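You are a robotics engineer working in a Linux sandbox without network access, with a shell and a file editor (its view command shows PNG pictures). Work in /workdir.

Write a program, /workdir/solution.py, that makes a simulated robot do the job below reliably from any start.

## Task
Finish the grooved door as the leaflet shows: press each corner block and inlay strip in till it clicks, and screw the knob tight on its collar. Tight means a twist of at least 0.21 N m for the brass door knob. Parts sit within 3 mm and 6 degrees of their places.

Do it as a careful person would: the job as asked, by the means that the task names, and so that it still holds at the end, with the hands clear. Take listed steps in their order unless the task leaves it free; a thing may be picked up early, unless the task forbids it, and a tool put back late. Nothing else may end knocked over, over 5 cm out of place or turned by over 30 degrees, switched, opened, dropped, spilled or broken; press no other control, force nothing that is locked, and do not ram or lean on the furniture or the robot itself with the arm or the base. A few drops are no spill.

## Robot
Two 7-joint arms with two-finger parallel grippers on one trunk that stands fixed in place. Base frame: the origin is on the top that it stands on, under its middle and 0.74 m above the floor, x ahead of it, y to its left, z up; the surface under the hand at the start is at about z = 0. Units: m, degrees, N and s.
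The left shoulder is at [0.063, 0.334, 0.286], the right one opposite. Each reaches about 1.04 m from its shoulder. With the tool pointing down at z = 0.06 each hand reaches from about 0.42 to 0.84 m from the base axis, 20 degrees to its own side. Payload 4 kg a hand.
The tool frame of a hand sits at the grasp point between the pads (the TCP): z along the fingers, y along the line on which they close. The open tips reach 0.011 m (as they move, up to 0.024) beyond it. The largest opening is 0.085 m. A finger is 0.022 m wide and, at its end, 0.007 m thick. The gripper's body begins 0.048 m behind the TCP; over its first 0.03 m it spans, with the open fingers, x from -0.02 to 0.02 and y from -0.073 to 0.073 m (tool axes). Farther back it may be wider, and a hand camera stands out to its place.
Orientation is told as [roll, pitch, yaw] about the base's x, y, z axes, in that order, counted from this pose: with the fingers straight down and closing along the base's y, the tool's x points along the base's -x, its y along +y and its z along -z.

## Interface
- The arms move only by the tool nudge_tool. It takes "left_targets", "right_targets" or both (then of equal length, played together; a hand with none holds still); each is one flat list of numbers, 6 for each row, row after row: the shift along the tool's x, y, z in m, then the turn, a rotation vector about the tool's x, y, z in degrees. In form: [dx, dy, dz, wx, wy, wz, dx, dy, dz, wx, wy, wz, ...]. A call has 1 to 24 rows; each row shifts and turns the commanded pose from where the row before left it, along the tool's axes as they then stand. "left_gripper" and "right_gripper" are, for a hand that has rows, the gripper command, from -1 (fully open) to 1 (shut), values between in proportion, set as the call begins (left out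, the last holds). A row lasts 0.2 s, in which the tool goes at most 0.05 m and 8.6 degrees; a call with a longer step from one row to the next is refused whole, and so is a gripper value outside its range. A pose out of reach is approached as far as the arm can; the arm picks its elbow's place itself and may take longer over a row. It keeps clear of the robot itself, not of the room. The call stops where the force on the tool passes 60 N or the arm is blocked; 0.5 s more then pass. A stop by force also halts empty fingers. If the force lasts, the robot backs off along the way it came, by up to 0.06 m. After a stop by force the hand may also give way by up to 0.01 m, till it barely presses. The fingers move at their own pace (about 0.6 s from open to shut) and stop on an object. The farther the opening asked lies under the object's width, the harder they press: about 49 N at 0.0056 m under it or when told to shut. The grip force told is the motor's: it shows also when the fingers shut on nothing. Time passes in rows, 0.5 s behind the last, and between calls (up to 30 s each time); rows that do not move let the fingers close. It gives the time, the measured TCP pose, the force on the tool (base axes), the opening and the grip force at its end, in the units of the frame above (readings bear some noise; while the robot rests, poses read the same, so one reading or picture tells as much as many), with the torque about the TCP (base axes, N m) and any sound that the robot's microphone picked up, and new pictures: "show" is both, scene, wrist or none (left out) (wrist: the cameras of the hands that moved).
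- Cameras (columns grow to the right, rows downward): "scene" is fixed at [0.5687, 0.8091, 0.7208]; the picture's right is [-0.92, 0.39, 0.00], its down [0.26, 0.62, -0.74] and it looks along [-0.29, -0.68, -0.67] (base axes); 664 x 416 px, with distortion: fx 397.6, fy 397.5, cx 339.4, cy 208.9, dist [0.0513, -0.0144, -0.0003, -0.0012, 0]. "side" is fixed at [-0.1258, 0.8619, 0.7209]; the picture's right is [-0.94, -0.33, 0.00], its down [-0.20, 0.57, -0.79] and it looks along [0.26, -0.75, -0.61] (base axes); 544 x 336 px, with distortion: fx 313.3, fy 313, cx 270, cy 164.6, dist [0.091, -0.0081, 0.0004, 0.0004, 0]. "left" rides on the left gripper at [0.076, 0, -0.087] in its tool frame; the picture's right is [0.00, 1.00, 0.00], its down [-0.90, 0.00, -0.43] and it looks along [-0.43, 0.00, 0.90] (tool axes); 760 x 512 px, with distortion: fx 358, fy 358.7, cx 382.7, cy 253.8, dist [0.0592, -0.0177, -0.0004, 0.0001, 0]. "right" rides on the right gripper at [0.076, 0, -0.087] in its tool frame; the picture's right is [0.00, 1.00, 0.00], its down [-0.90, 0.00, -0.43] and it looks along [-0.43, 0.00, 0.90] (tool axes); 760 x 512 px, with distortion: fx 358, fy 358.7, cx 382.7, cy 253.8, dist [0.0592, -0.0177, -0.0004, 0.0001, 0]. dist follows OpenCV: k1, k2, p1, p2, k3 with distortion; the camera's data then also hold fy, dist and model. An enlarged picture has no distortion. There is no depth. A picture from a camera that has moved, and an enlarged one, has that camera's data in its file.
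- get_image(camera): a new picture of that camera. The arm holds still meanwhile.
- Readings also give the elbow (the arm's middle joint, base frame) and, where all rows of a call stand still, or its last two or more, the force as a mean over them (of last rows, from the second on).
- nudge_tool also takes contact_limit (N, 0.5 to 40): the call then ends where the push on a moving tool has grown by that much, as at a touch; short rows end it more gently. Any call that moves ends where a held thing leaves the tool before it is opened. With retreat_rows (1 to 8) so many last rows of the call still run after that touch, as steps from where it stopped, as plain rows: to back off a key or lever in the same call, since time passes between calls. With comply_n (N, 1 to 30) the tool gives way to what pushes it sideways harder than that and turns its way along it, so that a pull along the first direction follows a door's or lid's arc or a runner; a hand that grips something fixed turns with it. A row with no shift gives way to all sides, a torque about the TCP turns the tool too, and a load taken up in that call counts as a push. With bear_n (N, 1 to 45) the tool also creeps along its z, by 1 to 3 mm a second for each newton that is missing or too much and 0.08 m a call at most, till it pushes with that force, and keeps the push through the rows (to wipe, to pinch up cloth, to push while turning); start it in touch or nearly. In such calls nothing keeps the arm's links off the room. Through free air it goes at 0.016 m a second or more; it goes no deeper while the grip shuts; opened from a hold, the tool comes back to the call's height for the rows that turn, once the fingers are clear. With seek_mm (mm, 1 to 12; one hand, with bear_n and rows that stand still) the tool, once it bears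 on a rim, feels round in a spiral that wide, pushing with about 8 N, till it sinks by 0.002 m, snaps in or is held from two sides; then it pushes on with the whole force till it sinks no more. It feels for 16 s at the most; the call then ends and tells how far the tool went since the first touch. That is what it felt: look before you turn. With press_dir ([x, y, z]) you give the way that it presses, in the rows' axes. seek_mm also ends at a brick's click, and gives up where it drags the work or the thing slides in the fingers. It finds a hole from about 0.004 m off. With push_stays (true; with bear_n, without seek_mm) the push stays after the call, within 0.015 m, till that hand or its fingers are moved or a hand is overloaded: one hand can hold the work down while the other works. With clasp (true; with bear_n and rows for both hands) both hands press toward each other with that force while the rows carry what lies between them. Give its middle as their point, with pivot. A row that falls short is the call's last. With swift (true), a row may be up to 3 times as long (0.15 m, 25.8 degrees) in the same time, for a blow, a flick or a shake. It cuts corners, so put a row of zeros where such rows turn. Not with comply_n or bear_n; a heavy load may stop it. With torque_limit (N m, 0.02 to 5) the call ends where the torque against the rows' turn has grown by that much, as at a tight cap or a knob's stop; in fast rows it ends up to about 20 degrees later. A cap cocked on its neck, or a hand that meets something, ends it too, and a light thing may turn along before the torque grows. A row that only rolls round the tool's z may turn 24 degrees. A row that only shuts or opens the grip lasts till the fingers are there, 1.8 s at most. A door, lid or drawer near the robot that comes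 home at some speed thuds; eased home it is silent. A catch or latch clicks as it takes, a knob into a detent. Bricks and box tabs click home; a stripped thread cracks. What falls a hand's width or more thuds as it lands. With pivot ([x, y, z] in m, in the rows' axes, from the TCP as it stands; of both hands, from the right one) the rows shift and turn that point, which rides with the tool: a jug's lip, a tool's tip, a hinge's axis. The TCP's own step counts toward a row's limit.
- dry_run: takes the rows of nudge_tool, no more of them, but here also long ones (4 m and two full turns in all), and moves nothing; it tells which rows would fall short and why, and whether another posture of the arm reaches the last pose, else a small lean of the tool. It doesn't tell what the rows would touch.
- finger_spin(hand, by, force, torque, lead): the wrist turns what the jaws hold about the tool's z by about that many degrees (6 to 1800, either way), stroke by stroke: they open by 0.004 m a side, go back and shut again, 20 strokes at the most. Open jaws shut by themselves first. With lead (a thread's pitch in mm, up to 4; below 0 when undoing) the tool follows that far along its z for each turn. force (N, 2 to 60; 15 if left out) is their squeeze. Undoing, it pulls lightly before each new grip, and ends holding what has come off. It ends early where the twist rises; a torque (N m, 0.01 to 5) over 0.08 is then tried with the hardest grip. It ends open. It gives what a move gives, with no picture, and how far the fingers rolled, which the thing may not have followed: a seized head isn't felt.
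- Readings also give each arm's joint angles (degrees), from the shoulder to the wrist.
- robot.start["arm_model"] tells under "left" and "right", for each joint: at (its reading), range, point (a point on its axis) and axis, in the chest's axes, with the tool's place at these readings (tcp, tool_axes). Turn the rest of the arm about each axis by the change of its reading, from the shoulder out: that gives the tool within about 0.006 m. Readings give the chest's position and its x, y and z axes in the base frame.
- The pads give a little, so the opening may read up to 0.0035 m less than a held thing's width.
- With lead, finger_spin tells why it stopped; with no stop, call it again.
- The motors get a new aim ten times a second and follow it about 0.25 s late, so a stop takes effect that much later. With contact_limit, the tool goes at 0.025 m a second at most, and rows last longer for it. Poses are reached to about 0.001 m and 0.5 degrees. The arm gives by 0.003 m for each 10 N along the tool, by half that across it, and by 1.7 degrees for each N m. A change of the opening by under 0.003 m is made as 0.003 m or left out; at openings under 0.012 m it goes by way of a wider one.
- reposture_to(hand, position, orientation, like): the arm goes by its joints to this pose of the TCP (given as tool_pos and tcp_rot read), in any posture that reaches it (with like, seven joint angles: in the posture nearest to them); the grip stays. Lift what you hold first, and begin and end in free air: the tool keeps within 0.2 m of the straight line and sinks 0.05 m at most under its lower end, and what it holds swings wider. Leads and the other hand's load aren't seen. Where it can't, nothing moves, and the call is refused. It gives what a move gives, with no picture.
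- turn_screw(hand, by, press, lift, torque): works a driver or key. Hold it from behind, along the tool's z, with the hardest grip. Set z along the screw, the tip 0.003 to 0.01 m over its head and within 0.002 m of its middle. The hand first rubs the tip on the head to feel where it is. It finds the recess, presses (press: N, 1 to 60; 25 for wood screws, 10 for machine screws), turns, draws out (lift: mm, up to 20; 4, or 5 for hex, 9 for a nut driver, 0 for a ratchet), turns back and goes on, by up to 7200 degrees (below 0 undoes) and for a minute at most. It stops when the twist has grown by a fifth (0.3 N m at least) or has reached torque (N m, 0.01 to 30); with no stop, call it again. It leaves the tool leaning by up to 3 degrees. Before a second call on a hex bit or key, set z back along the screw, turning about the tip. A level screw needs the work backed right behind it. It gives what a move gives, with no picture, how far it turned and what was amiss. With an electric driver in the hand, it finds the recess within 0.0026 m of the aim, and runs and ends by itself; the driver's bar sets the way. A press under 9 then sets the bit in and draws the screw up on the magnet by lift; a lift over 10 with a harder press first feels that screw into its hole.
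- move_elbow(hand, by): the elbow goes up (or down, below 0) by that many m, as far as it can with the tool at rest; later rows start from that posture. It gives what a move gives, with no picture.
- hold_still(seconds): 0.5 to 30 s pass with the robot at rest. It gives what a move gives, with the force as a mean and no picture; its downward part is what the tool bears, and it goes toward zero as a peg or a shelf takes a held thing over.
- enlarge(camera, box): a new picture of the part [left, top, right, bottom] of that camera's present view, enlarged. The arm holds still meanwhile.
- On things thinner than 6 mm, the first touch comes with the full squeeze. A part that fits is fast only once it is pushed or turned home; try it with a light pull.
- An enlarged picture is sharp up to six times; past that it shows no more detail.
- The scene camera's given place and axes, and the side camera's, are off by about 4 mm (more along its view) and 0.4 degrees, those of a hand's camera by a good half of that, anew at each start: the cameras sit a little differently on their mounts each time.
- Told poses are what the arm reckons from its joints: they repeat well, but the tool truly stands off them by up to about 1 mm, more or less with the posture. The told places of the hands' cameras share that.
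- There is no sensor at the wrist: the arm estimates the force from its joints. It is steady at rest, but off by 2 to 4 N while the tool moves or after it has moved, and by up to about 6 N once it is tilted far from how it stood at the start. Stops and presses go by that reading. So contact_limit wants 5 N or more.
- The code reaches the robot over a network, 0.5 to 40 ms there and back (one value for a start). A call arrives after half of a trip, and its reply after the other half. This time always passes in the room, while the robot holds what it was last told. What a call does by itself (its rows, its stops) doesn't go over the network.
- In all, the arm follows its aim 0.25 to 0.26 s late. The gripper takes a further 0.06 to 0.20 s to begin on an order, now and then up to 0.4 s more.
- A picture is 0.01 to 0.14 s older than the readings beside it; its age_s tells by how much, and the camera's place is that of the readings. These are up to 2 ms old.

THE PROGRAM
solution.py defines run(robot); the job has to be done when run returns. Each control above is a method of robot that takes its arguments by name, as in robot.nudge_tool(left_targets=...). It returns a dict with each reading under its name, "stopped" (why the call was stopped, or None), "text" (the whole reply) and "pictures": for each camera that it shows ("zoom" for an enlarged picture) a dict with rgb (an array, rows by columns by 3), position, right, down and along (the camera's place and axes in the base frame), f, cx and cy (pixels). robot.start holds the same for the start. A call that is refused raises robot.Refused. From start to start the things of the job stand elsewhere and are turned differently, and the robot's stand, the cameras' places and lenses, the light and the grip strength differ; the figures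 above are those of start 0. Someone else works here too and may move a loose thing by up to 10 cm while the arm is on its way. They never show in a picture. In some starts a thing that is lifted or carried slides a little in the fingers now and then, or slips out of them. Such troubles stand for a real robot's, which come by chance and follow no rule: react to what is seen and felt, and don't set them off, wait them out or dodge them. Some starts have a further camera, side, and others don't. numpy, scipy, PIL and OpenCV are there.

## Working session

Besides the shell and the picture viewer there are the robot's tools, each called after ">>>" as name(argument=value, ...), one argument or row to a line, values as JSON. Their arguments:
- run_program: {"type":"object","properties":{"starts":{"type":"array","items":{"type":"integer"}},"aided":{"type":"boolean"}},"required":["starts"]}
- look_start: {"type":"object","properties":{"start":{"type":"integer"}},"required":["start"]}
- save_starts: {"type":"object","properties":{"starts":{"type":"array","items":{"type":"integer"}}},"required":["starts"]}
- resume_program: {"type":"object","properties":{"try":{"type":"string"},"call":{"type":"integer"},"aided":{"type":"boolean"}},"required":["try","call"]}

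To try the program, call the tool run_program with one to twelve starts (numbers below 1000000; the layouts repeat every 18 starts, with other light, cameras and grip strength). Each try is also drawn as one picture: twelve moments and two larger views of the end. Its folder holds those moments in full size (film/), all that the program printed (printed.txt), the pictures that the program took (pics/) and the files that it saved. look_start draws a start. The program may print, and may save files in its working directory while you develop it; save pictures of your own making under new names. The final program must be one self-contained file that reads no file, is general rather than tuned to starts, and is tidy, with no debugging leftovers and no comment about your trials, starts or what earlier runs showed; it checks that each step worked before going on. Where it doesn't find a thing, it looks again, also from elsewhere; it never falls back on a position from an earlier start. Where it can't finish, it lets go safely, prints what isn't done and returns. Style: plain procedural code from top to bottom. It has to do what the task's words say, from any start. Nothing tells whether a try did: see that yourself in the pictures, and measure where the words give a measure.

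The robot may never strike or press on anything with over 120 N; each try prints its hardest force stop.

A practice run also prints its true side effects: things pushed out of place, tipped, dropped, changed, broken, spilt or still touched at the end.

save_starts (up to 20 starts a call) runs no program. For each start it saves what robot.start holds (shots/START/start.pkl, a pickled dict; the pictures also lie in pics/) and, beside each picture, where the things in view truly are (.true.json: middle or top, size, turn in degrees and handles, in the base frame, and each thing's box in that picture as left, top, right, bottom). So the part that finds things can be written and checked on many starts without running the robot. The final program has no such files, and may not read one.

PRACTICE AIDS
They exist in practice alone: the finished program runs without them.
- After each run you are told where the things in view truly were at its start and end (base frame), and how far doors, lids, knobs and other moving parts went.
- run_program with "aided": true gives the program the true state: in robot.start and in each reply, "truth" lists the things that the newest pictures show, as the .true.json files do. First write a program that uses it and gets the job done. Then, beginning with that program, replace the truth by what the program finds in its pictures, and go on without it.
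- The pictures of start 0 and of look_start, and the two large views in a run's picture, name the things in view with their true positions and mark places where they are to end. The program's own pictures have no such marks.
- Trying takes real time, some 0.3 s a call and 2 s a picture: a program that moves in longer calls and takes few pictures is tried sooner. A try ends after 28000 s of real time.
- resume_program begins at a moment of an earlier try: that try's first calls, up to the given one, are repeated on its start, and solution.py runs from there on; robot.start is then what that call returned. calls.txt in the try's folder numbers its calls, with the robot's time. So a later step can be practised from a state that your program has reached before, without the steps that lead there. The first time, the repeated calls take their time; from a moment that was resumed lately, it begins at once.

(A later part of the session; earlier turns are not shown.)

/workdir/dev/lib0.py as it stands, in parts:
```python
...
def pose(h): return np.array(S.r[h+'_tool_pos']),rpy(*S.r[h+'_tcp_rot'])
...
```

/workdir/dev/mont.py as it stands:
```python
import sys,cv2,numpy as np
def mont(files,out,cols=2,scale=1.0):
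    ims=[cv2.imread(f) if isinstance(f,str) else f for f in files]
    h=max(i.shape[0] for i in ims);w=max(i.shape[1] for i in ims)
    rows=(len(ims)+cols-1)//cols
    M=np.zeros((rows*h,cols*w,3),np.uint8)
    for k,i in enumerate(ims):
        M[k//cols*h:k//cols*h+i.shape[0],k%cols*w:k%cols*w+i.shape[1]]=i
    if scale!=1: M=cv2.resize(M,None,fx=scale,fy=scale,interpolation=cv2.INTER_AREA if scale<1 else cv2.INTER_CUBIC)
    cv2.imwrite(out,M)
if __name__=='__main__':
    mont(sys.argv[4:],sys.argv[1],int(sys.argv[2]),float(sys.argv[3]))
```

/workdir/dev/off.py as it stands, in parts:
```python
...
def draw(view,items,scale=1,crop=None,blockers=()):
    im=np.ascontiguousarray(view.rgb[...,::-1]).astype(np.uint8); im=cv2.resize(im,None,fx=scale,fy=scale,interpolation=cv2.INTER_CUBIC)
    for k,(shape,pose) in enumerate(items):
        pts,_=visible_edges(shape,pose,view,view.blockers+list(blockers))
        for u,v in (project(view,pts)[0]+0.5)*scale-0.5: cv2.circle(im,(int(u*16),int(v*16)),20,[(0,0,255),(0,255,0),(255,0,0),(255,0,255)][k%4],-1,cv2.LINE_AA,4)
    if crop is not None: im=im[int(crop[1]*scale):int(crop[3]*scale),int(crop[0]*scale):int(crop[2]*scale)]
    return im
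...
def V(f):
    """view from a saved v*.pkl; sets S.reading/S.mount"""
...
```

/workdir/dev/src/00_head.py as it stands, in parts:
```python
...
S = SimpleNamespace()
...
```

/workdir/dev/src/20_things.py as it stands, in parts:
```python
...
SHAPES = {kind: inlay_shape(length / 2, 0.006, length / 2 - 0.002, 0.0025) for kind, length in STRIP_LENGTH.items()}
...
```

```bash
cd /workdir/dev/src && cat 60_grasping.py
```

```text
# ---------------------------------------------------------------- choosing a grip

# How low fingers may reach on a part, in its own frame, so that they stay above the door when it is seated.
LOWEST_TIP = {"block": TENON + 0.0015, "collar": 0.0012, "knob": 0.012, **{kind: TENON + 0.0015 for kind in STRIP_LENGTH}}
SYMMETRY = {"block": 90, "collar": 30, "knob": 30, **{kind: 180 for kind in STRIP_LENGTH}}
HOVER, SEAT_HOVER = 0.045, 0.075


def ways_to_hold(kind):
    """For each way: the pads' axes at the middle of the faces held, in the part's frame, and points on those faces."""
    if kind in STRIP_LENGTH:
        reach = STRIP_LENGTH[kind] / 2 - 0.012
        holds = [(shift(x, 0, z) @ turn(X, roll), width, 0.007, 0.004, least)
                 for x in np.linspace(-reach, reach, 1 + 2 * int(reach / 0.01))
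                 for roll, z, width, least in ((0, 0.010, 0.012, 0.3), (90, 0.008, 0.016, 0.7))]
        tilts = [side + tilt for side in (0, 180) for tilt in range(-45, 46, 15)]
    else:
        z, width, half_length, half_height, apart = {"block": (0.010, 0.024, 0.012, 0.004, 90), "knob": (0.021, 0.030, 0.001, 0.005, 22.5),
                                                     "collar": (0.004, 0.034, 0.001, 0.004, 22.5)}[kind]
        holds = [(turn(Z, yaw) @ shift(0, 0, z), width, half_length, half_height, 0.15 if kind == "block" else 0.4)
                 for yaw in np.arange(0, 180, apart)]
        tilts = np.arange(-180, 180, 15)
    ways = []
    for (frame, width, half_length, half_height, least), tilt in product(holds, tilts):
        face = box(np.linspace(-half_length, half_length, 9), [0], np.linspace(-half_height, half_height, 9))
        ways.append(SimpleNamespace(frame=frame @ DOWN @ turn(Y, tilt), width=width, face=place(turn(Y, -tilt), face), least=least))
    return ways


def firmest_grip(kind, way, pose, solids, for_seat):
    """Shifts the pads on a part at a pose to where they hold most of it and keep off the solids; None if they cannot."""
    shifts = box(np.arange(-0.009, 0.0091, 0.003), [0], np.arange(-0.01, 0.0071, 0.0005))
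    on_pad = way.face - shifts[:, None]
    held = (np.clip((PAD_HALF_WIDTH - np.abs(on_pad[..., 0])) / 0.003, 0, 1) * np.clip(0.5 - on_pad[..., 2] / 0.001, 0, 1)).mean(1)
    cost = 2 * (1 - held) + 20 * np.abs(shifts[:, 0]) + 10 * np.abs(shifts[:, 2])
    shifts[:, 2] -= tip_depth(way.width)
    tips = place(way.frame, shifts[:, None] + [(x, 0, tip_depth(way.width)) for x in (-PAD_HALF_WIDTH, PAD_HALF_WIDTH)])
    usable = (held >= way.least) & (place(pose, tips)[..., 2].min(1) > 0.0012)
    if for_seat:
        usable &= tips[..., 2].min(1) > LOWEST_TIP[kind] - 1e-6
    shifts, cost = shifts[usable], cost[usable]

    def gaps(opening, back=0.0):
        return distance_to(solids, place(pose @ way.frame, shifts[:, None] + finger_points(opening) - back * Z)).min(1, initial=1)

    cost = np.where(gaps(way.width) > 0.001, cost, np.inf)
    best = None
    for spare, penalty in ((0.007, 0), (0.0045, 0.3), (0.003, 0.7), (0.002, 1.2)):
        opening = way.width + 2 * spare
        if np.isfinite(cost).any() and (not best or cost.min() + penalty < best.cost):
            free = np.where(np.minimum(gaps(opening), gaps(opening, 0.01)) > 0.001, cost + penalty, np.inf)
            if free.min() < (best.cost if best else np.inf):
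                best = SimpleNamespace(tool=way.frame @ shift(*shifts[free.argmin()]), opening=opening, cost=free.min())
    if best:
        fingers = place(pose @ best.tool, finger_points(best.opening))
        best.cost += sum(0.5 for leeway in (0.003, 0.006) if distance_to(solids, fingers + lathe((0, leeway), sides=4)[:, None]).min() < 0)
    return best


def shows_an_end(hand, load):
    """Whether the hand's camera sees an end of the strip that it holds."""
    lens, ends = lens_at(hand, np.eye(4)), spine_of(SimpleNamespace(kind=load.kind, pose=load.grip))[[0, -1]]
    return (in_picture(lens, project(lens, ends)[0], 20) & (ends[:, 0] > 0.025)).any()


def plan_seating(hand, load, seat):
    """The posture in which a hand best puts its load on the seat; None if it cannot, held as it is."""
    if lean(-load.grip[2, :3]) > 50 or (load.kind in STRIP_LENGTH and not shows_an_end(hand, load)):
        return None
    solids, choices = things_near((S.door @ seat)[:3, 3]), []
    for yaw in range(0, 360, SYMMETRY[load.kind]):
        goal = S.door @ seat @ turn(Z, yaw) @ inv(load.grip)
        if distance_to(solids, place(goal, finger_points(load.width + 0.006))).min() > -0.0015 and hand_fits(goal, solids):
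            posture = best_posture(hand, [shift(0, 0, SEAT_HOVER) @ goal, goal])
            if posture:
                lens = lens_at(hand, posture.poses[0])
                door_seen = in_picture(lens, project(lens, place(S.door, DOOR.points))[0], 80).mean()
                posture.seat, posture.cost = seat @ turn(Z, yaw), posture.cost + max(0, 1 - door_seen / 0.25)
                choices.append(posture)
    return cheapest(choices)


def plan_grasp(part, seat):
    """The best hand and grip for a part: one that can take it to its seat, or else one from which to grip it anew."""
    options = []
    for way in ways_to_hold(part.kind):
        slant, off_top, off_middle = lean(-(part.pose @ way.frame)[:3, 2]), lean(-way.frame[:3, 2]), abs(way.frame[0, 3])
        if slant < 56:
            if off_top < 50:
                options.append((slant / 40 + off_top / 40 + off_middle / 0.05, way, True))
            if part.kind in STRIP_LENGTH:
                options.append((5 + slant / 40 + max(0, 0.043 - off_middle) / 0.015 + off_middle / 0.2, way, False))
            else:
                options.append((6 + slant / 60 + 4 * (off_top > 50) + 4 * (off_top > 140), way, False))
    solids, best = things_near(middle_of(part), part), None
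    for base_cost, way, direct in sorted(options, key=lambda option: option[0]):
        if best and base_cost + 1.5 > best.cost:
            break
        grip = firmest_grip(part.kind, way, part.pose, solids, direct)
        for hand, flip in product(HANDS, (0, 180)) if grip else ():
            tool = part.pose @ grip.tool @ turn(Z, flip)
            posture = hand_fits(tool, solids) and best_posture(hand, [tool @ shift(0, 0, -HOVER), tool, shift(0, 0, HOVER) @ tool])
            if posture:
                posture.load = SimpleNamespace(kind=part.kind, grip=inv(tool) @ part.pose, width=way.width)
                posture.opening = grip.opening
                posture.cost += base_cost + grip.cost + reach_cost(hand, tool[:3, 3]) - 0.5 + (part.failures - 1) * S.random.random()
                if direct and (not best or posture.cost < best.cost):
                    seating = plan_seating(hand, posture.load, seat)
                    posture.cost += 0.5 * seating.cost if seating else np.inf
                if posture.cost < (best.cost if best else np.inf):
                    best = posture
    return best


# ---------------------------------------------------------------- picking up, handing over and setting down

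def feel_towards(hand, pose, stride=0.004, limit=8):
    """Moves slowly to a pose and stops at a touch; tells how far from it the tool ended."""
    nudge(hand, rows_through(hand, [pose], stride), contact_limit=limit)
    check_load(hand)
    return norm(tool_pose(hand)[:3, 3] - pose[:3, 3])


def close_on(hand, load):
    """Shuts the fingers; if they do not find the width that they should, they open again."""
    before = opening_of(hand)
    set_opening(hand, 0)
    if not load.width - 0.0045 < opening_of(hand) < load.width + 0.002:
        set_opening(hand, before)
        raise Trouble("the fingers did not close properly on the %s" % load.kind)
    S.load[hand], load.mishaps = load, 0


def let_go(hand, spare=0.004):
    load, S.load[hand] = S.load[hand], None
    set_opening(hand, load.width + 2 * spare)


def pick_up(part, plan):
    """Grips a part that was just examined, and lifts it."""
    hand, load, shape = plan.hand, plan.load, SHAPES[part.kind]
    set_opening(hand, plan.opening)
    go_alone(plan)
    view, blockers = look(hand, corners_of(part)), moved(S.door, [DOOR_SLAB]) + board_solids()
    both = fit(shape, part.pose, [part.view, view], [0.002, 0.002, 0.0005, 1, 1, 2], [0.001, 0.0005], None, blockers)
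    result = fit(shape, both.pose, [view], [0.002, 0.002, 1e-4, 0.2, 0.2, 2], [0.001, 0.0005, 0.00025], None, blockers)
    if result.share < 0.45:
        raise Trouble("the %s is no longer where it was" % part.kind)
    part.pose = result.pose
    tool = part.pose @ inv(load.grip)
    move(hand, tool @ shift(0, 0, -0.026))
    move_exactly(hand, tool @ shift(0, 0, -0.022))
    if feel_towards(hand, tool) > 0.0025:
        raise Trouble("the fingers met something on the way to the %s" % part.kind)
    load.grip = inv(tool_pose(hand)) @ part.pose
    close_on(hand, load)
    S.loose = [other for other in S.loose if other is not part]
    move(hand, shift(0, 0, 0.012) @ tool_pose(hand), 0.004)
    move(hand, shift(0, 0, HOVER) @ tool_pose(hand))
    check_load(hand)


def see_load(hand, holder, view):
    """Measures in a view how a held part lies now; a part that slid has stayed flat between the pads."""
    load = S.load[holder]
    shape, tool = SHAPES[load.kind], tool_pose(holder)
    spread = [0.004, 0.001, 0.003, 1.5, 5, 1.5] if hand == holder else [0.005, 0.003, 0.004, 1.5, 5, 1.5]
    blurs = [0.002, 0.001, 0.0005, 0.00025, 0.00015]

    def slid(pose, *slides):
        about = tool @ shift(0, 0, 0.02)
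        return [about @ shift(x, 0, z) @ turn(Y, angle) @ inv(about) @ pose for x, z, angle in product(*slides)]

    result = fit(shape, tool @ load.grip, [view], spread, blurs, tool)
    if result.share < 0.6:
        result = best_fit(shape, slid(tool @ load.grip, (-0.008, 0, 0.008), (0, 0.004), (-12, 0, 12)), [view], spread, blurs, tool)
    if load.kind in STRIP_LENGTH:
        result = best_fit(shape, slid(result.pose, (-0.002, 0, 0.002), [0], (-2, 0, 2)), [view],
                          [0.002, 0.001, 0.002, 1.5, 2, 1.5], blurs[2:], tool)
    if result.share < 0.4:
        raise Trouble("the %s was not made out in the hand" % load.kind)
    return result.pose


def measure_grip(hand):
    load = S.load[hand]
    view = look(hand, place(tool_pose(hand) @ load.grip, SHAPES[load.kind].corners))
    load.grip = inv(view.tool) @ see_load(hand, hand, view)
    return view


def plan_handover(giver, seat):
    """Postures in which the other hand can take a strip by the sides of its head, if possible ready for its seat."""
    taker, given, grips = OTHER[giver], S.load[giver], []
    for way, flip in product(ways_to_hold(given.kind), (0, 180)):
        off_top = lean(-way.frame[:3, 2])
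        if off_top < 35 and abs(way.frame[0, 3] - inv(given.grip)[0, 3]) > 0.038:
            grip = firmest_grip(given.kind, way, shift(0, 0, 1), [], True)
            load = SimpleNamespace(kind=given.kind, grip=inv(grip.tool @ turn(Z, flip)), width=way.width)
            hand_spheres = np.vstack([HAND_SPHERES, finger_spheres(0.024)])
            gap = (cdist(*(place(inv(each.grip), hand_spheres[:, :3]) for each in (given, load)))
                   - hand_spheres[:, 3] - hand_spheres[:, 3:]).min()
            if gap > 0.008 and shows_an_end(taker, load):
                load.cost = off_top / 20 + abs(way.frame[0, 3]) / 0.03 + 2 * max(0, 1 - gap / 0.025)
                grips.append(load)
    grips = sorted(grips, key=lambda load: load.cost)[:24]
    for load in grips:
        load.cost += 0 if plan_seating(taker, load, seat) else 10
    choices = []
    for load in sorted(grips, key=lambda load: load.cost)[:4]:
        into_strip = given.grip[2, :3] + load.grip[2, :3]
        level = turn(X, -90 - heading(into_strip[1:])) if norm(into_strip[1:]) > 0.3 else turn(X, 90)
        for _ in range(60):
            spot = S.random.uniform((0.18, -0.2, 0.1), (0.42, 0.2, 0.26))
            pose = shift(*spot) @ turn(Z, S.random.uniform(0, 360)) @ turn(X, S.random.normal(0, 12)) @ level
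            giving, taking = pose @ inv(given.grip), pose @ inv(load.grip)
            first = best_posture(giver, [giving, giving @ shift(0, 0, -0.08)], finger_spheres(given.width, given), TRAVEL_FLOOR)
            second = first and best_posture(taker, [taking @ shift(0, 0, -0.1), taking], finger_spheres(0.024), TRAVEL_FLOOR, first)
            if second and off_table(spot[None])[0] < -0.04:
                narrow = max(0, 1 - clearance(taker, second.joints, beside=first)[0] / 0.06)
                choices.append(SimpleNamespace(giving=first, taking=second, load=load,
                                               cost=load.cost + first.cost + second.cost + 5 * spot[2] + 2 * narrow))
        if len(choices) >= 6:
            break
    return cheapest(choices)


def hand_over(plan):
    """Passes a strip to the other hand."""
    giver, taker, load = plan.giving.hand, plan.taking.hand, plan.load
    set_opening(taker, load.width + 0.016)
    go_alone(plan.giving)
    travel(plan.taking)
    for back in (0.05, 0.022):
        move_exactly(taker, tool_pose(giver) @ S.load[giver].grip @ inv(load.grip) @ shift(0, 0, -back), 0.0015, 0.7)
        S.load[giver].grip = inv(tool_pose(giver)) @ see_load(taker, giver, look(taker))
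    strip = tool_pose(giver) @ S.load[giver].grip
    if feel_towards(taker, strip @ inv(load.grip)) > 0.0025:
        raise Trouble("the fingers met something on the way to the %s" % load.kind)
    load.grip = inv(tool_pose(taker)) @ strip
    close_on(taker, load)
    let_go(giver, 0.008)
    move(giver, tool_pose(giver) @ shift(0, 0, -0.08), 0.015)
    check_load(taker)


def set_down(hand):
    """Lays the held part on a free spot that both hands reach, as nearly upright as the grip allows."""
    load, shape = S.load[hand], SHAPES[S.load[hand].kind]
    if load.kind in STRIP_LENGTH:
        rests = [turn(X, roll) for roll in (90, -90, 180, 0)]
    else:
        rests = [np.eye(4)] + [turn(X, 90) @ turn(Z, yaw) for yaw in range(0, 360, SYMMETRY[load.kind])] + [turn(X, 180)]
    cells = table_cells()
    solids = [planes for planes in things_near(S.door[:3, 3], reach=1.0) if planes is not TABLE_TOP]
    room = np.minimum(distance_to(solids, cells), -off_table(cells) - 0.02)
    cells = cells[np.argsort(np.abs(cells[:, 1]) + 0.5 * np.abs(cells[:, 0] - 0.3) - 10 * np.minimum(room, 0.045))]
    for rest in rests:
        axes = [turn(Z, yaw) @ rest for yaw in range(0, 360, 30)]
        if lean(-(rest @ inv(load.grip))[:3, 2]) > 56:
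            continue
        for cell in cells[:80]:
            choices = []
            for each in axes:
                pose = shift(*(cell - place(each, shape.middle))[:2], -place(each, shape.corners)[:, 2].min()) @ each
                tool, spine = pose @ inv(load.grip), spine_of(SimpleNamespace(kind=load.kind, pose=pose))
                fingers = place(tool, finger_points(load.width + 0.012))
                if distance_to(solids, np.vstack([fingers, spine])).min() > 0.012 and fingers[:, 2].min() > -0.001 and hand_fits(tool, solids):
                    choices.append(best_posture(hand, [shift(0, 0, HOVER) @ tool, tool, tool @ shift(0, 0, -HOVER)]))
            plan = cheapest(choices)
            if plan:
                go_alone(plan)
                move(hand, shift(0, 0, 0.008) @ plan.poses[1])
                feel_towards(hand, plan.poses[1], 0.002, 6)
                part = SimpleNamespace(kind=load.kind, pose=tool_pose(hand) @ load.grip, merit=1.0, failures=0)
                part.seen, part.yaw = middle_of(part), heading(part.pose[:3, 0] if abs(part.pose[2, 0]) < 0.7 else part.pose[:3, 1])
                S.loose.append(part)
                let_go(hand, 0.006)
                move(hand, plan.poses[2])
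                return
    raise Trouble("no free spot for the %s" % load.kind)


def tips_at(point, yaw, tilt):
    """The tool pose in which the lowest edge of the shut fingers is at a point."""
    axes = turn(Z, yaw) @ turn(Y, tilt) @ DOWN
    points = place(axes, finger_points(0))
    return shift(*(point - points[points[:, 2] < points[:, 2].min() + 1e-4].mean(0))) @ axes


def plan_drag(part, change, obstacles):
    """The posture in which shut fingers best press on a part and slide it by a level change; None if they cannot."""
    section = place(part.pose, SHAPES[part.kind].corners * [part.kind not in STRIP_LENGTH, 1, 1])
    top, up = section[section[:, 2] > section[:, 2].max() - 0.001].mean(0), shift(0, 0, HOVER)
    for along in np.unique(np.array([0, 0.2, 0.4]) * STRIP_LENGTH.get(part.kind, 0)):
        choices = []
        for side, yaw, tilt in product({along, -along}, part.yaw + np.arange(0, 360, 45), (0, 20, -20, 40, -40)):
            start = tips_at(top + side * part.pose[:3, 0], yaw, tilt)
            end = shift(*change) @ start
            track = place(start, finger_points(0)) + np.linspace(0, 1, 10)[:, None, None] * change
            if distance_to(obstacles, track).min() > 0.002 and hand_fits(start, obstacles) and hand_fits(end, obstacles):
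                choices += [best_posture(hand, [up @ start, start, end, up @ end]) for hand in HANDS]
        if cheapest(choices):
            return cheapest(choices)


def drag(part, seat):
    """Slides a part that cannot be gripped where it lies to where it can, or at least to a more open place."""
    obstacles = [planes for planes in things_near(middle_of(part), part, 0.3) if planes is not TABLE_TOP]
    spine, pose, changes, best = spine_of(part), part.pose, [], None
    room = min(distance_to(obstacles, spine).min(), SHAPES[part.kind].corners[:, 1].max() + 0.004) - 0.001
    for distance, way in product((0.02, 0.04, 0.07, 0.1), place(turn(Z, part.yaw), lathe((0, 1), sides=12))):
        track = spine + np.linspace(0, distance, 20)[:, None, None] * way
        if distance_to(obstacles, track).min() > room and off_table(track[-1]).max() < max(-0.02, off_table(spine).max()):
            openness = np.minimum(distance_to(obstacles, track[-1] + 0.01 * Z), 0.08).mean()
            changes.append((openness - 0.3 * distance + 0.003 * part.failures * S.random.random(), distance * way))
    for _, change in sorted(changes, key=lambda each: -each[0])[:16]:
        plan = plan_drag(part, change, obstacles)
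        part.pose = shift(*change) @ pose
        helps = plan and plan_grasp(part, seat)
        part.pose, best = pose, plan if helps else best or plan
        if helps:
            break
    if not best:
        raise Trouble("the %s can be neither gripped nor slid" % part.kind)
    hand, (_, start, end, _) = best.hand, best.poses
    go_alone(best)
    set_opening(hand, 0)
    if feel_towards(hand, shift(0, 0, -0.004) @ start, 0.004, 5) < 0.007:
        nudge(hand, [np.zeros(6)] * 3, bear_n=6, press_dir=down_for(hand))
        nudge(hand, rows_through(hand, [end @ inv(start) @ tool_pose(hand)], 0.002), bear_n=6, press_dir=down_for(hand))
        part.pose = shift(*(tool_pose(hand) - start)[:2, 3]) @ pose
        part.seen = middle_of(part)
    rise(hand, HOVER)
```

```bash
cd /workdir/dev/src && cat 70_seating.py 80_knob.py 90_run.py ../hooks.py ../t5.py ../off.py ../ed.py ../lg.sh
```

```text
# ---------------------------------------------------------------- putting parts in their seats

# How far above its seat a part first meets the door, its neighbours or the stud, and how far above it it comes to rest.
MEETS = {"block": TENON, "collar": STUD_TOP - DOOR_TOP, "knob": 0.010, **{kind: 0.010 for kind in STRIP_LENGTH}}
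RESTS_AT = {"block": 0.0012, "collar": 0.0, "knob": 0.0064, **{kind: 0.0018 for kind in STRIP_LENGTH}}


def see_door(view, held=()):
    """The door's pose as a close view of it and its blocks shows it; the pose known so far if the view shows too little."""
    heads = [place(seat, SHAPES[kind].pieces[0]) for kind, seat in SEATS[:S.done] if kind == "block"]
    others = solids_of(part for part in seated_parts() if part.kind != "block")
    result = fit(make_shape(*heads, lines=DOOR_LINES, spacing=0.003, most=30), S.door, [view],
                 [0.003, 0.003, 0.002, 0.4, 0.4, 0.7], [0.002, 0.001, 0.0005, 0.00025], None, others + list(held))
    if result.share < 0.5 or result.count < 20:
        return S.door
    S.door = shift(*result.pose[:2, 3]) @ turn(Z, heading(result.pose[:3, 0]))
    return result.pose


def aim(hand, seat):
    """Measures the held part and the door with the same camera; gives the tool pose in which the part would be seated."""
    load = S.load[hand]
    view = measure_grip(hand)
    if view.focal[0] > 1.1 * S.lens[hand].focal[0]:
        view = look(hand)
    return see_door(view, moved(view.tool @ load.grip, SHAPES[load.kind].solids)) @ seat @ inv(load.grip)


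def insert(hand, seat):
    """Lines the held part up over its seat, lowers it in until it rests, and lets it go."""
    kind = S.load[hand].kind
    above = shift(0, 0, MEETS[kind] + 0.004)

    def is_in():
        return S.snaps or tool_pose(hand)[2, 3] - goal[2, 3] < RESTS_AT[kind] + 0.0018

    for _ in range(2):
        goal = aim(hand, seat)
        for _ in range(3):
            move_exactly(hand, above @ goal, 0.0004, 0.25)
            last, goal = goal, aim(hand, seat)
            change = step_between(last, goal)
            if norm(change[:3]) < 0.0008 and norm(change[3:]) < 1.5:
                break
        move_exactly(hand, above @ goal, 0.0004, 0.25)
        feel_towards(hand, shift(0, 0, RESTS_AT[kind] - 0.003) @ goal, 0.002, 12)
        if not is_in():
            nudge(hand, [np.zeros(6)] * 3, bear_n=10, seek_mm=3, press_dir=down_for(hand))
            check_load(hand)
        if is_in():
            let_go(hand)
            rise(hand, 0.03)
            return
        rise(hand, MEETS[kind] + 0.03)
    raise Trouble("the %s did not go into its seat" % kind)


def missed_seat(kind, seat):
    """Notes that a part has to be fetched again from near its seat, and gives the trouble to raise."""
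    S.placed, S.lost_at = False, (S.door @ seat)[:3, 3]
    return Trouble("the %s is not in its seat" % kind)


def see_on_stud(hand, kind, seat):
    """Where the collar or the knob sits on the stud, and how high above its seat."""
    shape = SHAPES[kind]
    door = see_door(look(hand), moved(S.door @ seat, shape.solids))
    guesses = [door @ seat @ shift(0, 0, height) for height in np.linspace(0, RESTS_AT[kind], 3)]
    result = best_fit(shape, guesses, [look(hand, place(guesses[1], shape.corners))], [0.0007, 0.0007, 0.003, 1, 1, 0],
                      [0.001, 0.0005, 0.00025], door, moved(door, [DOOR_SLAB]))
    if result.share < 0.45:
        raise missed_seat(kind, seat)
    return result.pose[:3, 3], step_between(door @ seat, result.pose)[2]


def check_collar(seat):
    hand = look_at((S.door @ seat)[:3, 3], 0.19, np.arange(0, 360, 45))
    if see_on_stud(hand, "collar", seat)[1] > 0.004:
        raise missed_seat("collar", seat)


def plan_press(point):
    """A posture for pressing down on a point with the tips of shut fingers."""
    choices = []
    for tilt in (0, 15, -15, 30, -30):
        for hand, yaw in product(HANDS, range(0, 360, 30)):
            tool = tips_at(point, heading(-tool_pose(hand)[:3, 0]) + yaw, tilt)
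            posture = best_posture(hand, [shift(0, 0, 0.025) @ tool, tool])
            if posture:
                posture.cost += abs(tilt) / 15 + reach_cost(hand, point) + is_parked(hand)
                choices.append(posture)
        if choices and cheapest(choices).cost < 2:
            break
    if not choices:
        raise Trouble("no way to press on the seat")
    return cheapest(choices)


def press(point):
    """Feels for a part's top at a point and presses there, harder and harder, until it clicks.

    Tells how far above the point the finger tips ended.
    """
    plan = plan_press(point)
    hand, flush = plan.hand, plan.poses[1]
    go_alone(plan)
    set_opening(hand, 0)
    feel_towards(hand, shift(0, 0, -0.0035) @ flush)
    if -0.002 < tool_pose(hand)[2, 3] - flush[2, 3] < 0.004:
        for force in (25, 35, 45):
            if not S.snaps:
                nudge(hand, [np.zeros(6)] * 5, bear_n=force, press_dir=down_for(hand))
        if not S.snaps:
            nudge(hand, [np.r_[down_for(hand), 0, 0, 0] * 0.001] * 4)
    height = tool_pose(hand)[2, 3] - flush[2, 3]
    rise(hand, 0.05)
    return height


def press_home(kind, seat):
    """Presses a part that lies in its seat until it clicks and sits flush."""
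    reach, heights = 0.35 * STRIP_LENGTH.get(kind, 0), []
    for along in (0, reach, -reach):
        heights.append(press(place(S.door @ seat, [along, 0, HEAD_TOP])))
        if S.snaps and abs(heights[-1]) < 0.0015:
            return
        if not S.snaps and not -0.002 < heights[-1] < 0.004:
            break
    if not S.snaps and np.abs(heights).max() > 0.0006:
        raise missed_seat(kind, seat)


# ---------------------------------------------------------------- the knob

THREAD_PITCH = 0.001
TIGHT = 0.4  # N m: over the 0.21 asked for by as much as the wrist's estimate may be off
KNOB_GRIP = SimpleNamespace(kind="knob", width=0.030)


def plan_stroke(knob):
    """The posture from which a hand can turn the knob far in one stroke, with its tool as upright as can be."""
    for tilt, sweep in ((0, 180), (0, 120), (15, 120), (15, 90), (22, 120), (22, 90), (30, 90), (30, 60)):
        choices = []
        for hand, yaw, side in product(HANDS, range(0, 360, 15), {tilt, -tilt}):
            grip = turn(Z, yaw) @ shift(0, 0, 0.021) @ DOWN @ turn(Y, side) @ shift(0, 0, 0.006 - tip_depth(KNOB_GRIP.width))
            poses = [knob @ turn(Z, -angle) @ grip for angle in (0, -8, *range(15, sweep + 1, 15))]
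            posture = best_posture(hand, [shift(0, 0, HOVER) @ poses[0]] + poses)
            if posture:
                posture.grip, posture.sweep = grip, sweep
                posture.cost += reach_cost(hand, knob[:3, 3])
                choices.append(posture)
        if choices:
            return cheapest(choices)
    raise Trouble("no way to turn the knob")


def turn_knob(plan, knob):
    """Turns the knob round the stud, stroke by stroke, until it withstands the twist in three small steps of a stroke."""
    hand, idle_twists, stopped = plan.hand, [0.1], False

    def row(degrees):
        return step_between(plan.grip, shift(0, 0, -THREAD_PITCH * degrees / 360) @ turn(Z, -degrees) @ plan.grip)

    def twist_felt():
        return S.reading[hand + "_ft_torque"][2]

    for _ in range(8 + 2600 // plan.sweep):
        close_on(hand, KNOB_GRIP)
        small_steps, firm = 12 if stopped else 0, 0
        for _ in range(small_steps):
            nudge(hand, [row(3)])
            firm += twist_felt() > max(0.1, np.median(idle_twists)) + TIGHT
            if firm == 3:
                return
        stopped = nudge(hand, [row(7.5)] * int((plan.sweep - 3 * small_steps) / 7.5), torque_limit=TIGHT)
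        if not stopped:
            idle_twists.append(min(twist_felt(), 0.25))
        let_go(hand, 0.006)
        angle = (60 - heading((inv(knob) @ tool_pose(hand) @ inv(plan.grip))[:3, 0])) % 360 - 60
        move_through(hand, [knob @ turn(Z, -each) @ plan.grip for each in [*np.arange(angle - 8, -4, -8), -6, 0]])
    raise Trouble("the knob did not get tight")


def screw_tight(seat):
    """Screws the knob that sits on the stud down, and checks that it lies on its collar."""
    plan = plan_stroke(S.door @ seat)
    hand = plan.hand
    set_opening(hand, KNOB_GRIP.width + 0.016)
    go_alone(plan)
    middle, _ = see_on_stud(hand, "knob", seat)
    knob = shift(*(middle - (S.door @ seat)[:3, 3])[:2]) @ S.door @ seat
    move_exactly(hand, shift(0, 0, 0.028) @ knob @ plan.grip)
    if feel_towards(hand, knob @ plan.grip) > 0.0025:
        raise Trouble("the fingers met something on the way to the knob")
    try:
        turn_knob(plan, knob)
    finally:
        if S.load[hand]:
            let_go(hand, 0.006)
    rise(hand, HOVER)
    if see_on_stud(hand, "knob", seat)[1] > 0.002:
        raise Trouble("the knob is not down on its collar")


# ---------------------------------------------------------------- the job

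def holder():
    return next((hand for hand in HANDS if S.load[hand]), None)


def take_hold(kind, seat):
    """Picks a part of the kind up, or at least slides one to where it can be picked up."""
    part = find(kind, (S.door @ seat)[:3, 3])
    plan = plan_grasp(part, seat)
    if plan:
        pick_up(part, plan)
    else:
        drag(part, seat)


def fetch(kind, seat):
    """Gets a part of the kind into a hand that can seat it; gives the posture for doing so."""
    for _ in range(12):
        hand = holder()
        if not hand:
            take_hold(kind, seat)
        elif S.load[hand].mishaps >= 2:
            set_down(hand)
        else:
            measure_grip(hand)
            seating = plan_seating(hand, S.load[hand], seat)
            if seating:
                return seating
            handover = kind in STRIP_LENGTH and plan_handover(hand, seat)
            if handover:
                hand_over(handover)
            else:
                set_down(hand)
    raise Trouble("the %s could not be gripped for its seat" % kind)


def fit_part(kind, seat):
    """Takes the next part to its seat, unless it has got there already, and makes it fast."""
    if holder() or not S.placed:
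        S.placed = False
        seating = fetch(kind, seat)
        go_alone(seating)
        S.placed = True
        insert(seating.hand, seating.seat)
    if kind == "knob":
        screw_tight(seat)
    elif kind == "collar":
        check_collar(seat)
    else:
        press_home(kind, seat)


def persist(tries, step, *arguments):
    """Tries a step until it works, backing off after each mishap; tells whether it did."""
    for _ in range(tries):
        try:
            step(*arguments)
            return True
        except Trouble as trouble:
            print("Mishap: %s." % trouble)
            back_off()
    return False


def get_ready(start):
    """Learns where the cameras sit and where the door and everything round it lie."""
    for hand in HANDS:
        calibrate_camera(hand)
    if not locate_leaflet(locate_door(start), 0.025):
        S.leaflet = moved(S.door, [LEAFLET_ZONE])
    S.parking = {hand: find_parking(hand) for hand in HANDS}
    survey()


def clear_hands():
    if holder():
        set_down(holder())
    for hand in sorted(HANDS, key=is_parked):
        park(hand)


def run(robot):
    start = robot.start
    S.robot, S.reading, S.random = robot, start, np.random.default_rng(1)
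    S.arms = {hand: read_arm(start, hand) for hand in HANDS}
    S.mount, S.load = dict.fromkeys(HANDS, CAMERA_MOUNT), dict.fromkeys(HANDS)
    S.lens = {hand: make_view(start["pictures"][hand], hand) for hand in HANDS}
    S.leaflet_pose, S.leaflet, S.boards = None, [], []
    S.loose, S.hunches, S.not_there, S.done, S.snaps = [], [], [], 0, 0
    if persist(2, get_ready, start):
        for kind, seat in SEATS:
            S.snaps, S.placed, S.lost_at = 0, False, None
            if not persist(12, fit_part, kind, seat):
                break
            S.done += 1
        persist(3, clear_hands)
    if S.done < len(SEATS):
        print("Not done: %s." % ", ".join(kind for kind, _ in SEATS[S.done:]))
    else:
        print("The door is finished.")


# ================= dev hooks (never in the final file) =================
import pickle, time, traceback, functools, sys
cv2.setNumThreads(1)
np.set_printoptions(precision=4, suppress=True, linewidth=200)
MM = np.array([1e3, 1e3, 1e3, 1, 1, 1])
DBG = SimpleNamespace(n=0, truth={}, tag='', calls=0, depth=0, stack=[])
CALLF = open('calls.pkl', 'wb'); LOGF = open('log.txt', 'a')
def log(*a): print('[%.0f #%d]' % (S.reading['t'], DBG.calls) + ' ' * DBG.depth, *a, file=LOGF, flush=True)
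def notes(r=None):
    r = r or S.reading
    return [l[:200] for l in r['text'].split('\n') if not l.startswith(('t:', 'left_', 'right_', 'chest', 'stops so')) and 'joints allow' not in l]
def st(h, tag=''):
    r = S.reading; log(tag, r[h+'_tool_pos'], r[h+'_tcp_rot'], 'F', r[h+'_force'], 'T', r[h+'_ft_torque'], 'w', r[h+'_grip_width'])
def state():
    keep = {k: getattr(S, k, None) for k in ('door', 'mount', 'leaflet', 'leaflet_pose', 'boards', 'done', 'not_there', 'load', 'arms', 'parking', 'snaps')}
    keep['loose'] = [SimpleNamespace(**{a: b for a, b in vars(p).items() if a != 'view'}) for p in getattr(S, 'loose', [])]
    return keep
_make_view = make_view
def make_view(picture, hand=None):
    v = _make_view(picture, hand)
    DBG.n += 1; v.n = DBG.n
    d = dict(picture); d['rgb'] = cv2.imencode('.png', np.asarray(picture['rgb'])[..., ::-1])[1]
    pickle.dump(dict(picture=d, hand=hand, reading={k: x for k, x in S.reading.items() if k != 'pictures'}, S=state(), tag='/'.join(DBG.stack), truth=DBG.truth, call=DBG.calls), open('v%03d.pkl' % DBG.n, 'wb'))
    return v
class Spy:
    def __init__(s, robot): s.r = robot; s.start = robot.start; s.Refused = robot.Refused
    def __getattr__(s, name):
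        def call(**k):
            out = getattr(s.r, name)(**k)
            DBG.calls += 1
            pickle.dump((name, k, {a: b for a, b in out.items() if a not in ('pictures', 'truth')}), CALLF); CALLF.flush()
            if 'truth' in out and out.get('pictures'): DBG.truth = out['truth']
            if name not in ('get_image', 'enlarge', 'dry_run'):
                n = notes(out)
                if n: print('[%.0f #%d]   ! %s: %s' % (out['t'], DBG.calls, name, n), file=LOGF, flush=True)
            return out
        return call
def brief(x):
    if isinstance(x, np.ndarray) and x.shape == (4, 4): return 'P(%s|%s)' % (np.round(x[:3, 3] * 1e3, 1), np.round(Rotation.from_matrix(x[:3, :3]).as_euler('xyz', degrees=True), 1))
    if isinstance(x, np.ndarray): return str((x * MM).round(2) if x.shape == (6,) else x.round(4))
    if isinstance(x, float): return '%.4f' % x
    if isinstance(x, SimpleNamespace):
        if hasattr(x, 'rgb'): return 'v%d' % x.n
        return '{' + ' '.join('%s=%s' % (k, brief(v.round() if k == 'joints' else v)) for k, v in vars(x).items() if k in ('hand', 'kind', 'pose', 'joints', 'cost', 'gap', 'load', 'grip', 'opening', 'share', 'count', 'giving', 'taking', 'merit', 'sweep')) + '}'
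    if isinstance(x, (list, tuple)): return '[%d]' % len(x)
    return str(x)
def trace(name, args=True, enter=False, after=None):
    f = globals()[name]
    @functools.wraps(f)
    def g(*a, **k):
        t0 = time.process_time()
        if enter: log('>', name, *(brief(x) for x in a if args))
        DBG.stack.append(name); DBG.depth += enter
        try: r = f(*a, **k)
        except Trouble as e:
            DBG.stack.pop(); DBG.depth -= enter
            if not hasattr(e, 'told'): e.told = 1; log('X', name, 'TROUBLE', e)
            raise
        DBG.stack.pop(); DBG.depth -= enter
        cpu = time.process_time() - t0
        if not enter or r is not None or after: log('<', name, *(brief(x) for x in a if args and not enter), '->', brief(r), after(r, *a) if after else '', '(cpu %.1f)' % cpu if cpu > 1 else '')
        return r
    globals()[name] = g
_fit = fit
def fit(*a, **k):
    r = _fit(*a, **k); DBG.fit = r; return r
_best_fit = best_fit
def best_fit(*a):
    r = _best_fit(*a); DBG.fit = r; return r
lastfit = lambda *a: 'share %.2f n %d v%d' % (DBG.fit.share, DBG.fit.count, DBG.n)
def tool_state(r, hand, *a):
    x = S.reading; return '%s F%s w%s' % (brief(tool_pose(hand)), x[hand + '_force'], x[hand + '_grip_width'])
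for n in ('fit_part', 'pick_up', 'hand_over', 'set_down', 'insert', 'press_home', 'screw_tight', 'back_off', 'search_near', 'drag'):
    if n in globals(): trace(n, enter=True, args=n in ('fit_part', 'search_near'))
trace('survey', enter=True, after=lambda r: '%s boards %d ' % (brief(S.door), len(S.boards)) + ' '.join('%s%s' % (p.kind, middle_of(p)[:2].round(3)) for p in S.loose))
trace('examine', args=False, after=lambda r, p: brief(p) + ' v%d' % DBG.n)
trace('recognise', args=False)
for n in ('plan_grasp', 'plan_handover', 'find_door', 'plan_stroke'): trace(n, args=False)
trace('take_posture')
trace('calibrate_camera', after=lambda r, h: brief(step_between(CAMERA_MOUNT, S.mount[h])))
trace('see_load', args=False, after=lambda r, h, o, v: 'grip change %s %s' % (brief(step_between(tool_pose(o) @ S.load[o].grip, r)), lastfit()))
trace('see_door', args=False, after=lastfit); trace('see_on_stud', args=False, after=lambda r, *a: '%s %.1f %s' % (r[0], r[1] * 1e3, lastfit()))
trace('aim', args=False, after=lambda r, h, s: 'to go ' + brief(step_between(tool_pose(h), r)))
for n in ('feel_towards', 'close_on'): trace(n, args=False, after=tool_state)
trace('press', args=False)
_nudge = nudge
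def nudge(hand, rows, **o):
    r = _nudge(hand, rows, **o)
    if 'bear_n' in o or 'torque_limit' in o: log('nudge', {a: b for a, b in o.items() if a != 'press_dir'}, tool_state(r, hand), 'T', S.reading[hand + '_ft_torque'])
    return r
_run = run
def run(robot):
    try: _run(Spy(robot))
    finally: log('END seated', S.done, 'cpu %.0f' % time.process_time())
exec(open('/workdir/dev/off.py').read())
class Stop(Exception): pass
def go_alone(p):
    print('   plan',p.hand,'start',p.poses[1][:3,3].round(3),'lean %.0f'%lean(-p.poses[1][:3,2]),'change',(p.poses[2]-p.poses[1])[:3,3].round(3),'gap %.3f'%p.gap); raise Stop
_pg=plan_grasp
def plan_grasp(*a):
    r=_pg(*a); print('  grasp',r and round(r.cost,1),end=''); return r
for run in ('012_start40','012_start41','012_start45'):
    fs=[f for f in sorted(glob.glob('runs/%s/v*.pkl'%run))]
    if run.endswith('40'): v=V('runs/012_start40/v088.pkl')
    else:
        log=open('runs/%s/log.txt'%run).read().split('\n'); i=[k for k,l in enumerate(log) if '> shove' in l]
        if not i: print('no shove'); continue
        ex=[l for l in log[:i[0]] if 'examine' in l][-1]; print(ex[:150]); n=int(ex.split(' v')[-1].split()[0])
        v=V('runs/%s/v%03d.pkl'%(run,n+1))
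    part=[p for p in S.loose if p.kind=='short strip'][0]
    if not run.endswith('40'):
        import re
        a=[float(x) for x in re.findall(r'-?\d+\.\d*',ex.split('P(')[1].split(')')[0])]
        part.pose=shift(*np.array(a[:3])/1e3); part.pose[:3,:3]=Rotation.from_euler('xyz',a[3:],degrees=True).as_matrix()
    t=time.time()
    try: drag(part,SEATS[S.done][1])
    except Stop: pass
    except Trouble as e: print(e)
    print(time.time()-t)
"""offline helpers: load the source parts and saved pictures"""
import glob,pickle,json,os,sys,time
for f in sorted(glob.glob('/workdir/dev/src/*.py')): exec(compile(open(f).read(),f,'exec'),globals())
np.set_printoptions(precision=4,suppress=True,linewidth=170)
sys.path.insert(0,'/workdir/dev')
from mont import mont
def L(f): return pickle.load(open(f,'rb'))
if 'tool_pose' not in globals():
    def tool_pose(h):
        T=shift(*S.reading[h+'_tool_pos']); T[:3,:3]=Rotation.from_euler('xyz',S.reading[h+'_tcp_rot'],degrees=True).as_matrix()@np.diag([-1.,1,-1]); return T
    def opening_of(h): return S.reading[h+'_grip_width']
S.mount={h:CAMERA_MOUNT for h in HANDS}; S.done=0; S.not_there=[]; S.hunches=[]; S.leaflet_pose=None; S.random=np.random.default_rng(0)
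def draw(view,items,scale=1,crop=None,blockers=()):
    im=np.ascontiguousarray(view.rgb[...,::-1]).astype(np.uint8); im=cv2.resize(im,None,fx=scale,fy=scale,interpolation=cv2.INTER_CUBIC)
    for k,(shape,pose) in enumerate(items):
        pts,_=visible_edges(shape,pose,view,view.blockers+list(blockers))
        for u,v in (project(view,pts)[0]+0.5)*scale-0.5: cv2.circle(im,(int(u*16),int(v*16)),20,[(0,0,255),(0,255,0),(255,0,0),(255,0,255)][k%4],-1,cv2.LINE_AA,4)
    if crop is not None: im=im[int(crop[1]*scale):int(crop[3]*scale),int(crop[0]*scale):int(crop[2]*scale)]
    return im
def calls(d):
    out=[]
    with open(d+'/calls.pkl','rb') as f:
        while True:
            try: out.append(pickle.load(f))
            except EOFError: return out
def V(f):
    """view from a saved v*.pkl; sets S.reading/S.mount"""
    d=L(f); p=dict(d['picture']); p['rgb']=cv2.imdecode(p['rgb'],1)[...,::-1]
    S.reading=d['reading']
    for k,x in d['S'].items():
        if x is not None: setattr(S,k,x)
    if d['S'].get('seated') is not None: S.done=len(d['S']['seated'])
    v=make_view(p,d['hand']); v.tag=d['tag']; v.truth=d['truth']; v.reading=d['reading']; v.file=f
    return v
def views(d,tag=None):
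    out=[]
    for f in sorted(glob.glob(d+'/v*.pkl')):
        t=L(f)['tag']; t=t if isinstance(t,str) else t[0]
        if tag is None or t==tag: out.append(V(f))
    return out
SURVEYS=sorted(glob.glob('/workdir/runs/00[678]_start*'),key=lambda d:int(d.split('start')[-1]))
KIND={'corner block':'block','long inlay strip':'long strip','short inlay strip':'short strip','brass inlay strip':'brass strip','knob collar':'collar','brass door knob':'knob','leaflet':'leaflet','grooved laminate door':'door','short strip board':'short board','long strip board':'long board'}
def all_truth(d):
    T={}
    for f in sorted(glob.glob(d+'/v*.pkl')):
        for t in L(f)['truth']: T[(t['name'],tuple(np.round(t['centre'][:2],2)))]=dict(t,kind=KIND[t['name']])
    out=[]
    for t in T.values():
        if not any(o['kind']==t['kind'] and norm(np.subtract(o['centre'],t['centre']))<0.005 for o in out): out.append(t)
    return out
cv2.setNumThreads(1)
def rep(f, old, new, count=1):
    p='/workdir/dev/src/'+f; s=open(p).read()
    assert s.count(old)>=1, (f, old)
    assert count!=1 or s.count(old)==1, ('many', f, old)
    open(p,'w').write(s.replace(old,new))
def redef(f, name, new):
    """replace a top-level function"""
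    import re
    p='/workdir/dev/src/'+f; s=open(p).read()
    i=s.index('def %s('%name); i=s.index('\ndef %s('%name)+1
    m=re.search(r'\n\n\n(?=\S)', s[i:]); j=i+m.start() if m else len(s.rstrip('\n'))
    open(p,'w').write(s[:i]+new.strip('\n')+s[j:] if new.strip() else s[:i]+s[j+3:])
#!/bin/bash
# lg.sh run from to : compact log between sim times
awk -v a=${2:-0} -v b=${3:-99999} '{t=substr($1,2)+0; if (t>=a && t<=b) print}' $1/log.txt | grep -v -e '< recognise' -e '> fetch' -e '> find' -e '< find' -e '> pick_up' -e '< pick_up' -e 'the force on the tool changed' -e '< press ->' -e '< insert' | sed -e 's/  */ /g' -e 's/; the commanded pose.*//' -e 's/merit=[0-9.]*//' -e 's/kind=//g' -e 's/pose=//g' | cut -c1-${W:-175}
```

```bash
cd /workdir && W=220 dev/lg.sh runs/012_start40 | grep -n -i -e examine -e shove -e TROUBLE | tail -30; cat > dev/t6.py <<'E'
exec(open('/workdir/dev/off.py').read())
v=V('runs/012_start40/v088.pkl')
print(v.tag)
for p in S.loose: print(p.kind, p.pose[:3,3], Rotation.from_matrix(p.pose[:3,:3]).as_euler('xyz',degrees=True))
for t in v.truth: print(t['name'],t['centre'],{k:x for k,x in t.items() if k not in('name','centre','box')})
part=[p for p in S.loose if p.kind=='short strip'][0]
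cv2.imwrite('/tmp/a.png',draw(v,[(SHAPES['short strip'],part.pose)],1.5))
E
python3 dev/t6.py
```

```text
190:[576 #393] < examine -> True {short strip P([ 373.1 -312.4 3.4]|[-65.3 -0.6 2.6]) } v88 
192:[576 #393] > shove
196:[576 #393] X shove TROUBLE the short strip can be neither gripped nor pushed
199:[583 #396] < examine -> True {short strip P([ 373.4 -312.4 3.4]|[-65.3 -0.1 2.8]) } v89 
201:[583 #396] > shove
205:[583 #396] X shove TROUBLE the short strip can be neither gripped nor pushed
208:[590 #399] < examine -> True {short strip P([ 373.3 -312.4 3.4]|[-65.3 -0.2 2.8]) } v90 
210:[590 #399] > shove
214:[590 #399] X shove TROUBLE the short strip can be neither gripped nor pushed
217:[596 #402] < examine -> True {short strip P([ 373.5 -312.3 3.5]|[-65.5 -0.4 2.7]) } v91 
219:[596 #402] > shove
223:[596 #402] X shove TROUBLE the short strip can be neither gripped nor pushed
226:[603 #405] < examine -> True {short strip P([ 373.3 -312.5 3.5]|[-65.6 -0.4 2.7]) } v92 
228:[603 #405] > shove
232:[603 #405] X shove TROUBLE the short strip can be neither gripped nor pushed
235:[609 #408] < examine -> True {short strip P([ 373.2 -312.5 3.6]|[-65.2 -0.2 2.8]) } v93 
237:[609 #408] > shove
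241:[609 #408] X shove TROUBLE the short strip can be neither gripped nor pushed
244:[616 #411] < examine -> True {short strip P([ 373.2 -312.3 3.5]|[-65.1 -0.3 2.7]) } v94 
246:[616 #411] > shove
250:[616 #411] X shove TROUBLE the short strip can be neither gripped nor pushed
253:[623 #414] < examine -> True {short strip P([ 373.4 -312.6 3.6]|[-65.7 -0.3 2.7]) } v95 
255:[623 #414] > shove
259:[623 #414] X shove TROUBLE the short strip can be neither gripped nor pushed
262:[629 #417] < examine -> True {short strip P([ 373.2 -312.7 3.5]|[-65.6 -0.5 2.7]) } v96 
264:[629 #417] > shove
268:[629 #417] X shove TROUBLE the short strip can be neither gripped nor pushed
271:[635 #420] < examine -> True {short strip P([ 373.2 -312.5 3.7]|[-65.2 -0.5 2.7]) } v97 
273:[635 #420] > shove
277:[635 #420] X shove TROUBLE the short strip can be neither gripped nor pushed
fit_part/examine
knob [ 0.4627 -0.4127  0.    ] [0. 0. 0.]
collar [ 0.6308 -0.2348  0.    ] [0. 0. 0.]
short strip [ 0.3729 -0.3124  0.0036] [-65.5757  -0.3335   2.6469]
brass strip [0.291  0.5092 0.    ] [ 0.  0. 15.]
knob collar [0.63, -0.236, 0.004] {'size': [0.034, 0.034, 0.008], 'yaw': 33.0, 'tilt': 0, 'foot_top_z': [0.0, 0.008]}
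corner block [0.262, 0.17, 0.02] {'size': [0.024, 0.024, 0.016], 'yaw': 89.0, 'tilt': 0, 'foot_top_z': [0.012, 0.028]}
corner block [0.398, 0.17, 0.02] {'size': [0.024, 0.024, 0.016], 'yaw': 90.0, 'tilt': 0, 'foot_top_z': [0.012, 0.028]}
corner block [0.262, -0.07, 0.02] {'size': [0.024, 0.024, 0.016], 'yaw': -90.0, 'tilt': 0, 'foot_top_z': [0.012, 0.028]}
corner block [0.398, -0.07, 0.02] {'size': [0.024, 0.024, 0.016], 'yaw': 0.0, 'tilt': 0, 'foot_top_z': [0.012, 0.028]}
long inlay strip [0.398, 0.05, 0.02] {'size': [0.215, 0.012, 0.016], 'yaw': 90.0, 'tilt': 0, 'foot_top_z': [0.012, 0.028]}
long inlay strip [0.262, 0.05, 0.02] {'size': [0.215, 0.012, 0.016], 'yaw': -90.0, 'tilt': 0, 'foot_top_z': [0.012, 0.028]}
short inlay strip [0.33, -0.07, 0.02] {'size': [0.012, 0.111, 0.016], 'yaw': 90.0, 'tilt': 0, 'foot_top_z': [0.012, 0.028]}
short inlay strip [0.372, -0.306, 0.006] {'size': [0.012, 0.111, 0.016], 'yaw': 93.0, 'tilt': 63, 'foot_top_z': [-0.003, 0.015]}
brass inlay strip [0.292, 0.508, 0.006] {'size': [0.15, 0.012, 0.016], 'yaw': -164.0, 'tilt': 90, 'foot_top_z': [0.0, 0.012]}
brass door knob [0.461, -0.413, 0.015] {'size': [0.03, 0.03, 0.03], 'yaw': 161.0, 'tilt': 0, 'foot_top_z': [0.0, 0.03]}
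short strip board [0.348, -0.242, 0.006] {'size': [0.105, 0.255, 0.012], 'yaw': -90.0, 'tilt': 0, 'foot_top_z': [0.0, 0.012]}
long strip board [0.33, 0.355, 0.006] {'size': [0.13, 0.23, 0.012], 'yaw': -90.0, 'tilt': 0, 'foot_top_z': [0.0, 0.012]}
grooved laminate door [0.33, 0.05, 0.018] {'size': [0.38, 0.216, 0.036], 'yaw': -90.0, 'tilt': 0, 'foot_top_z': [0.0, 0.036]}
leaflet [0.59, 0.091, 0.133] {'size': [0.42, 0.193, 0.265], 'yaw': -97.0, 'tilt': 0, 'foot_top_z': [0.0, 0.265]}
```

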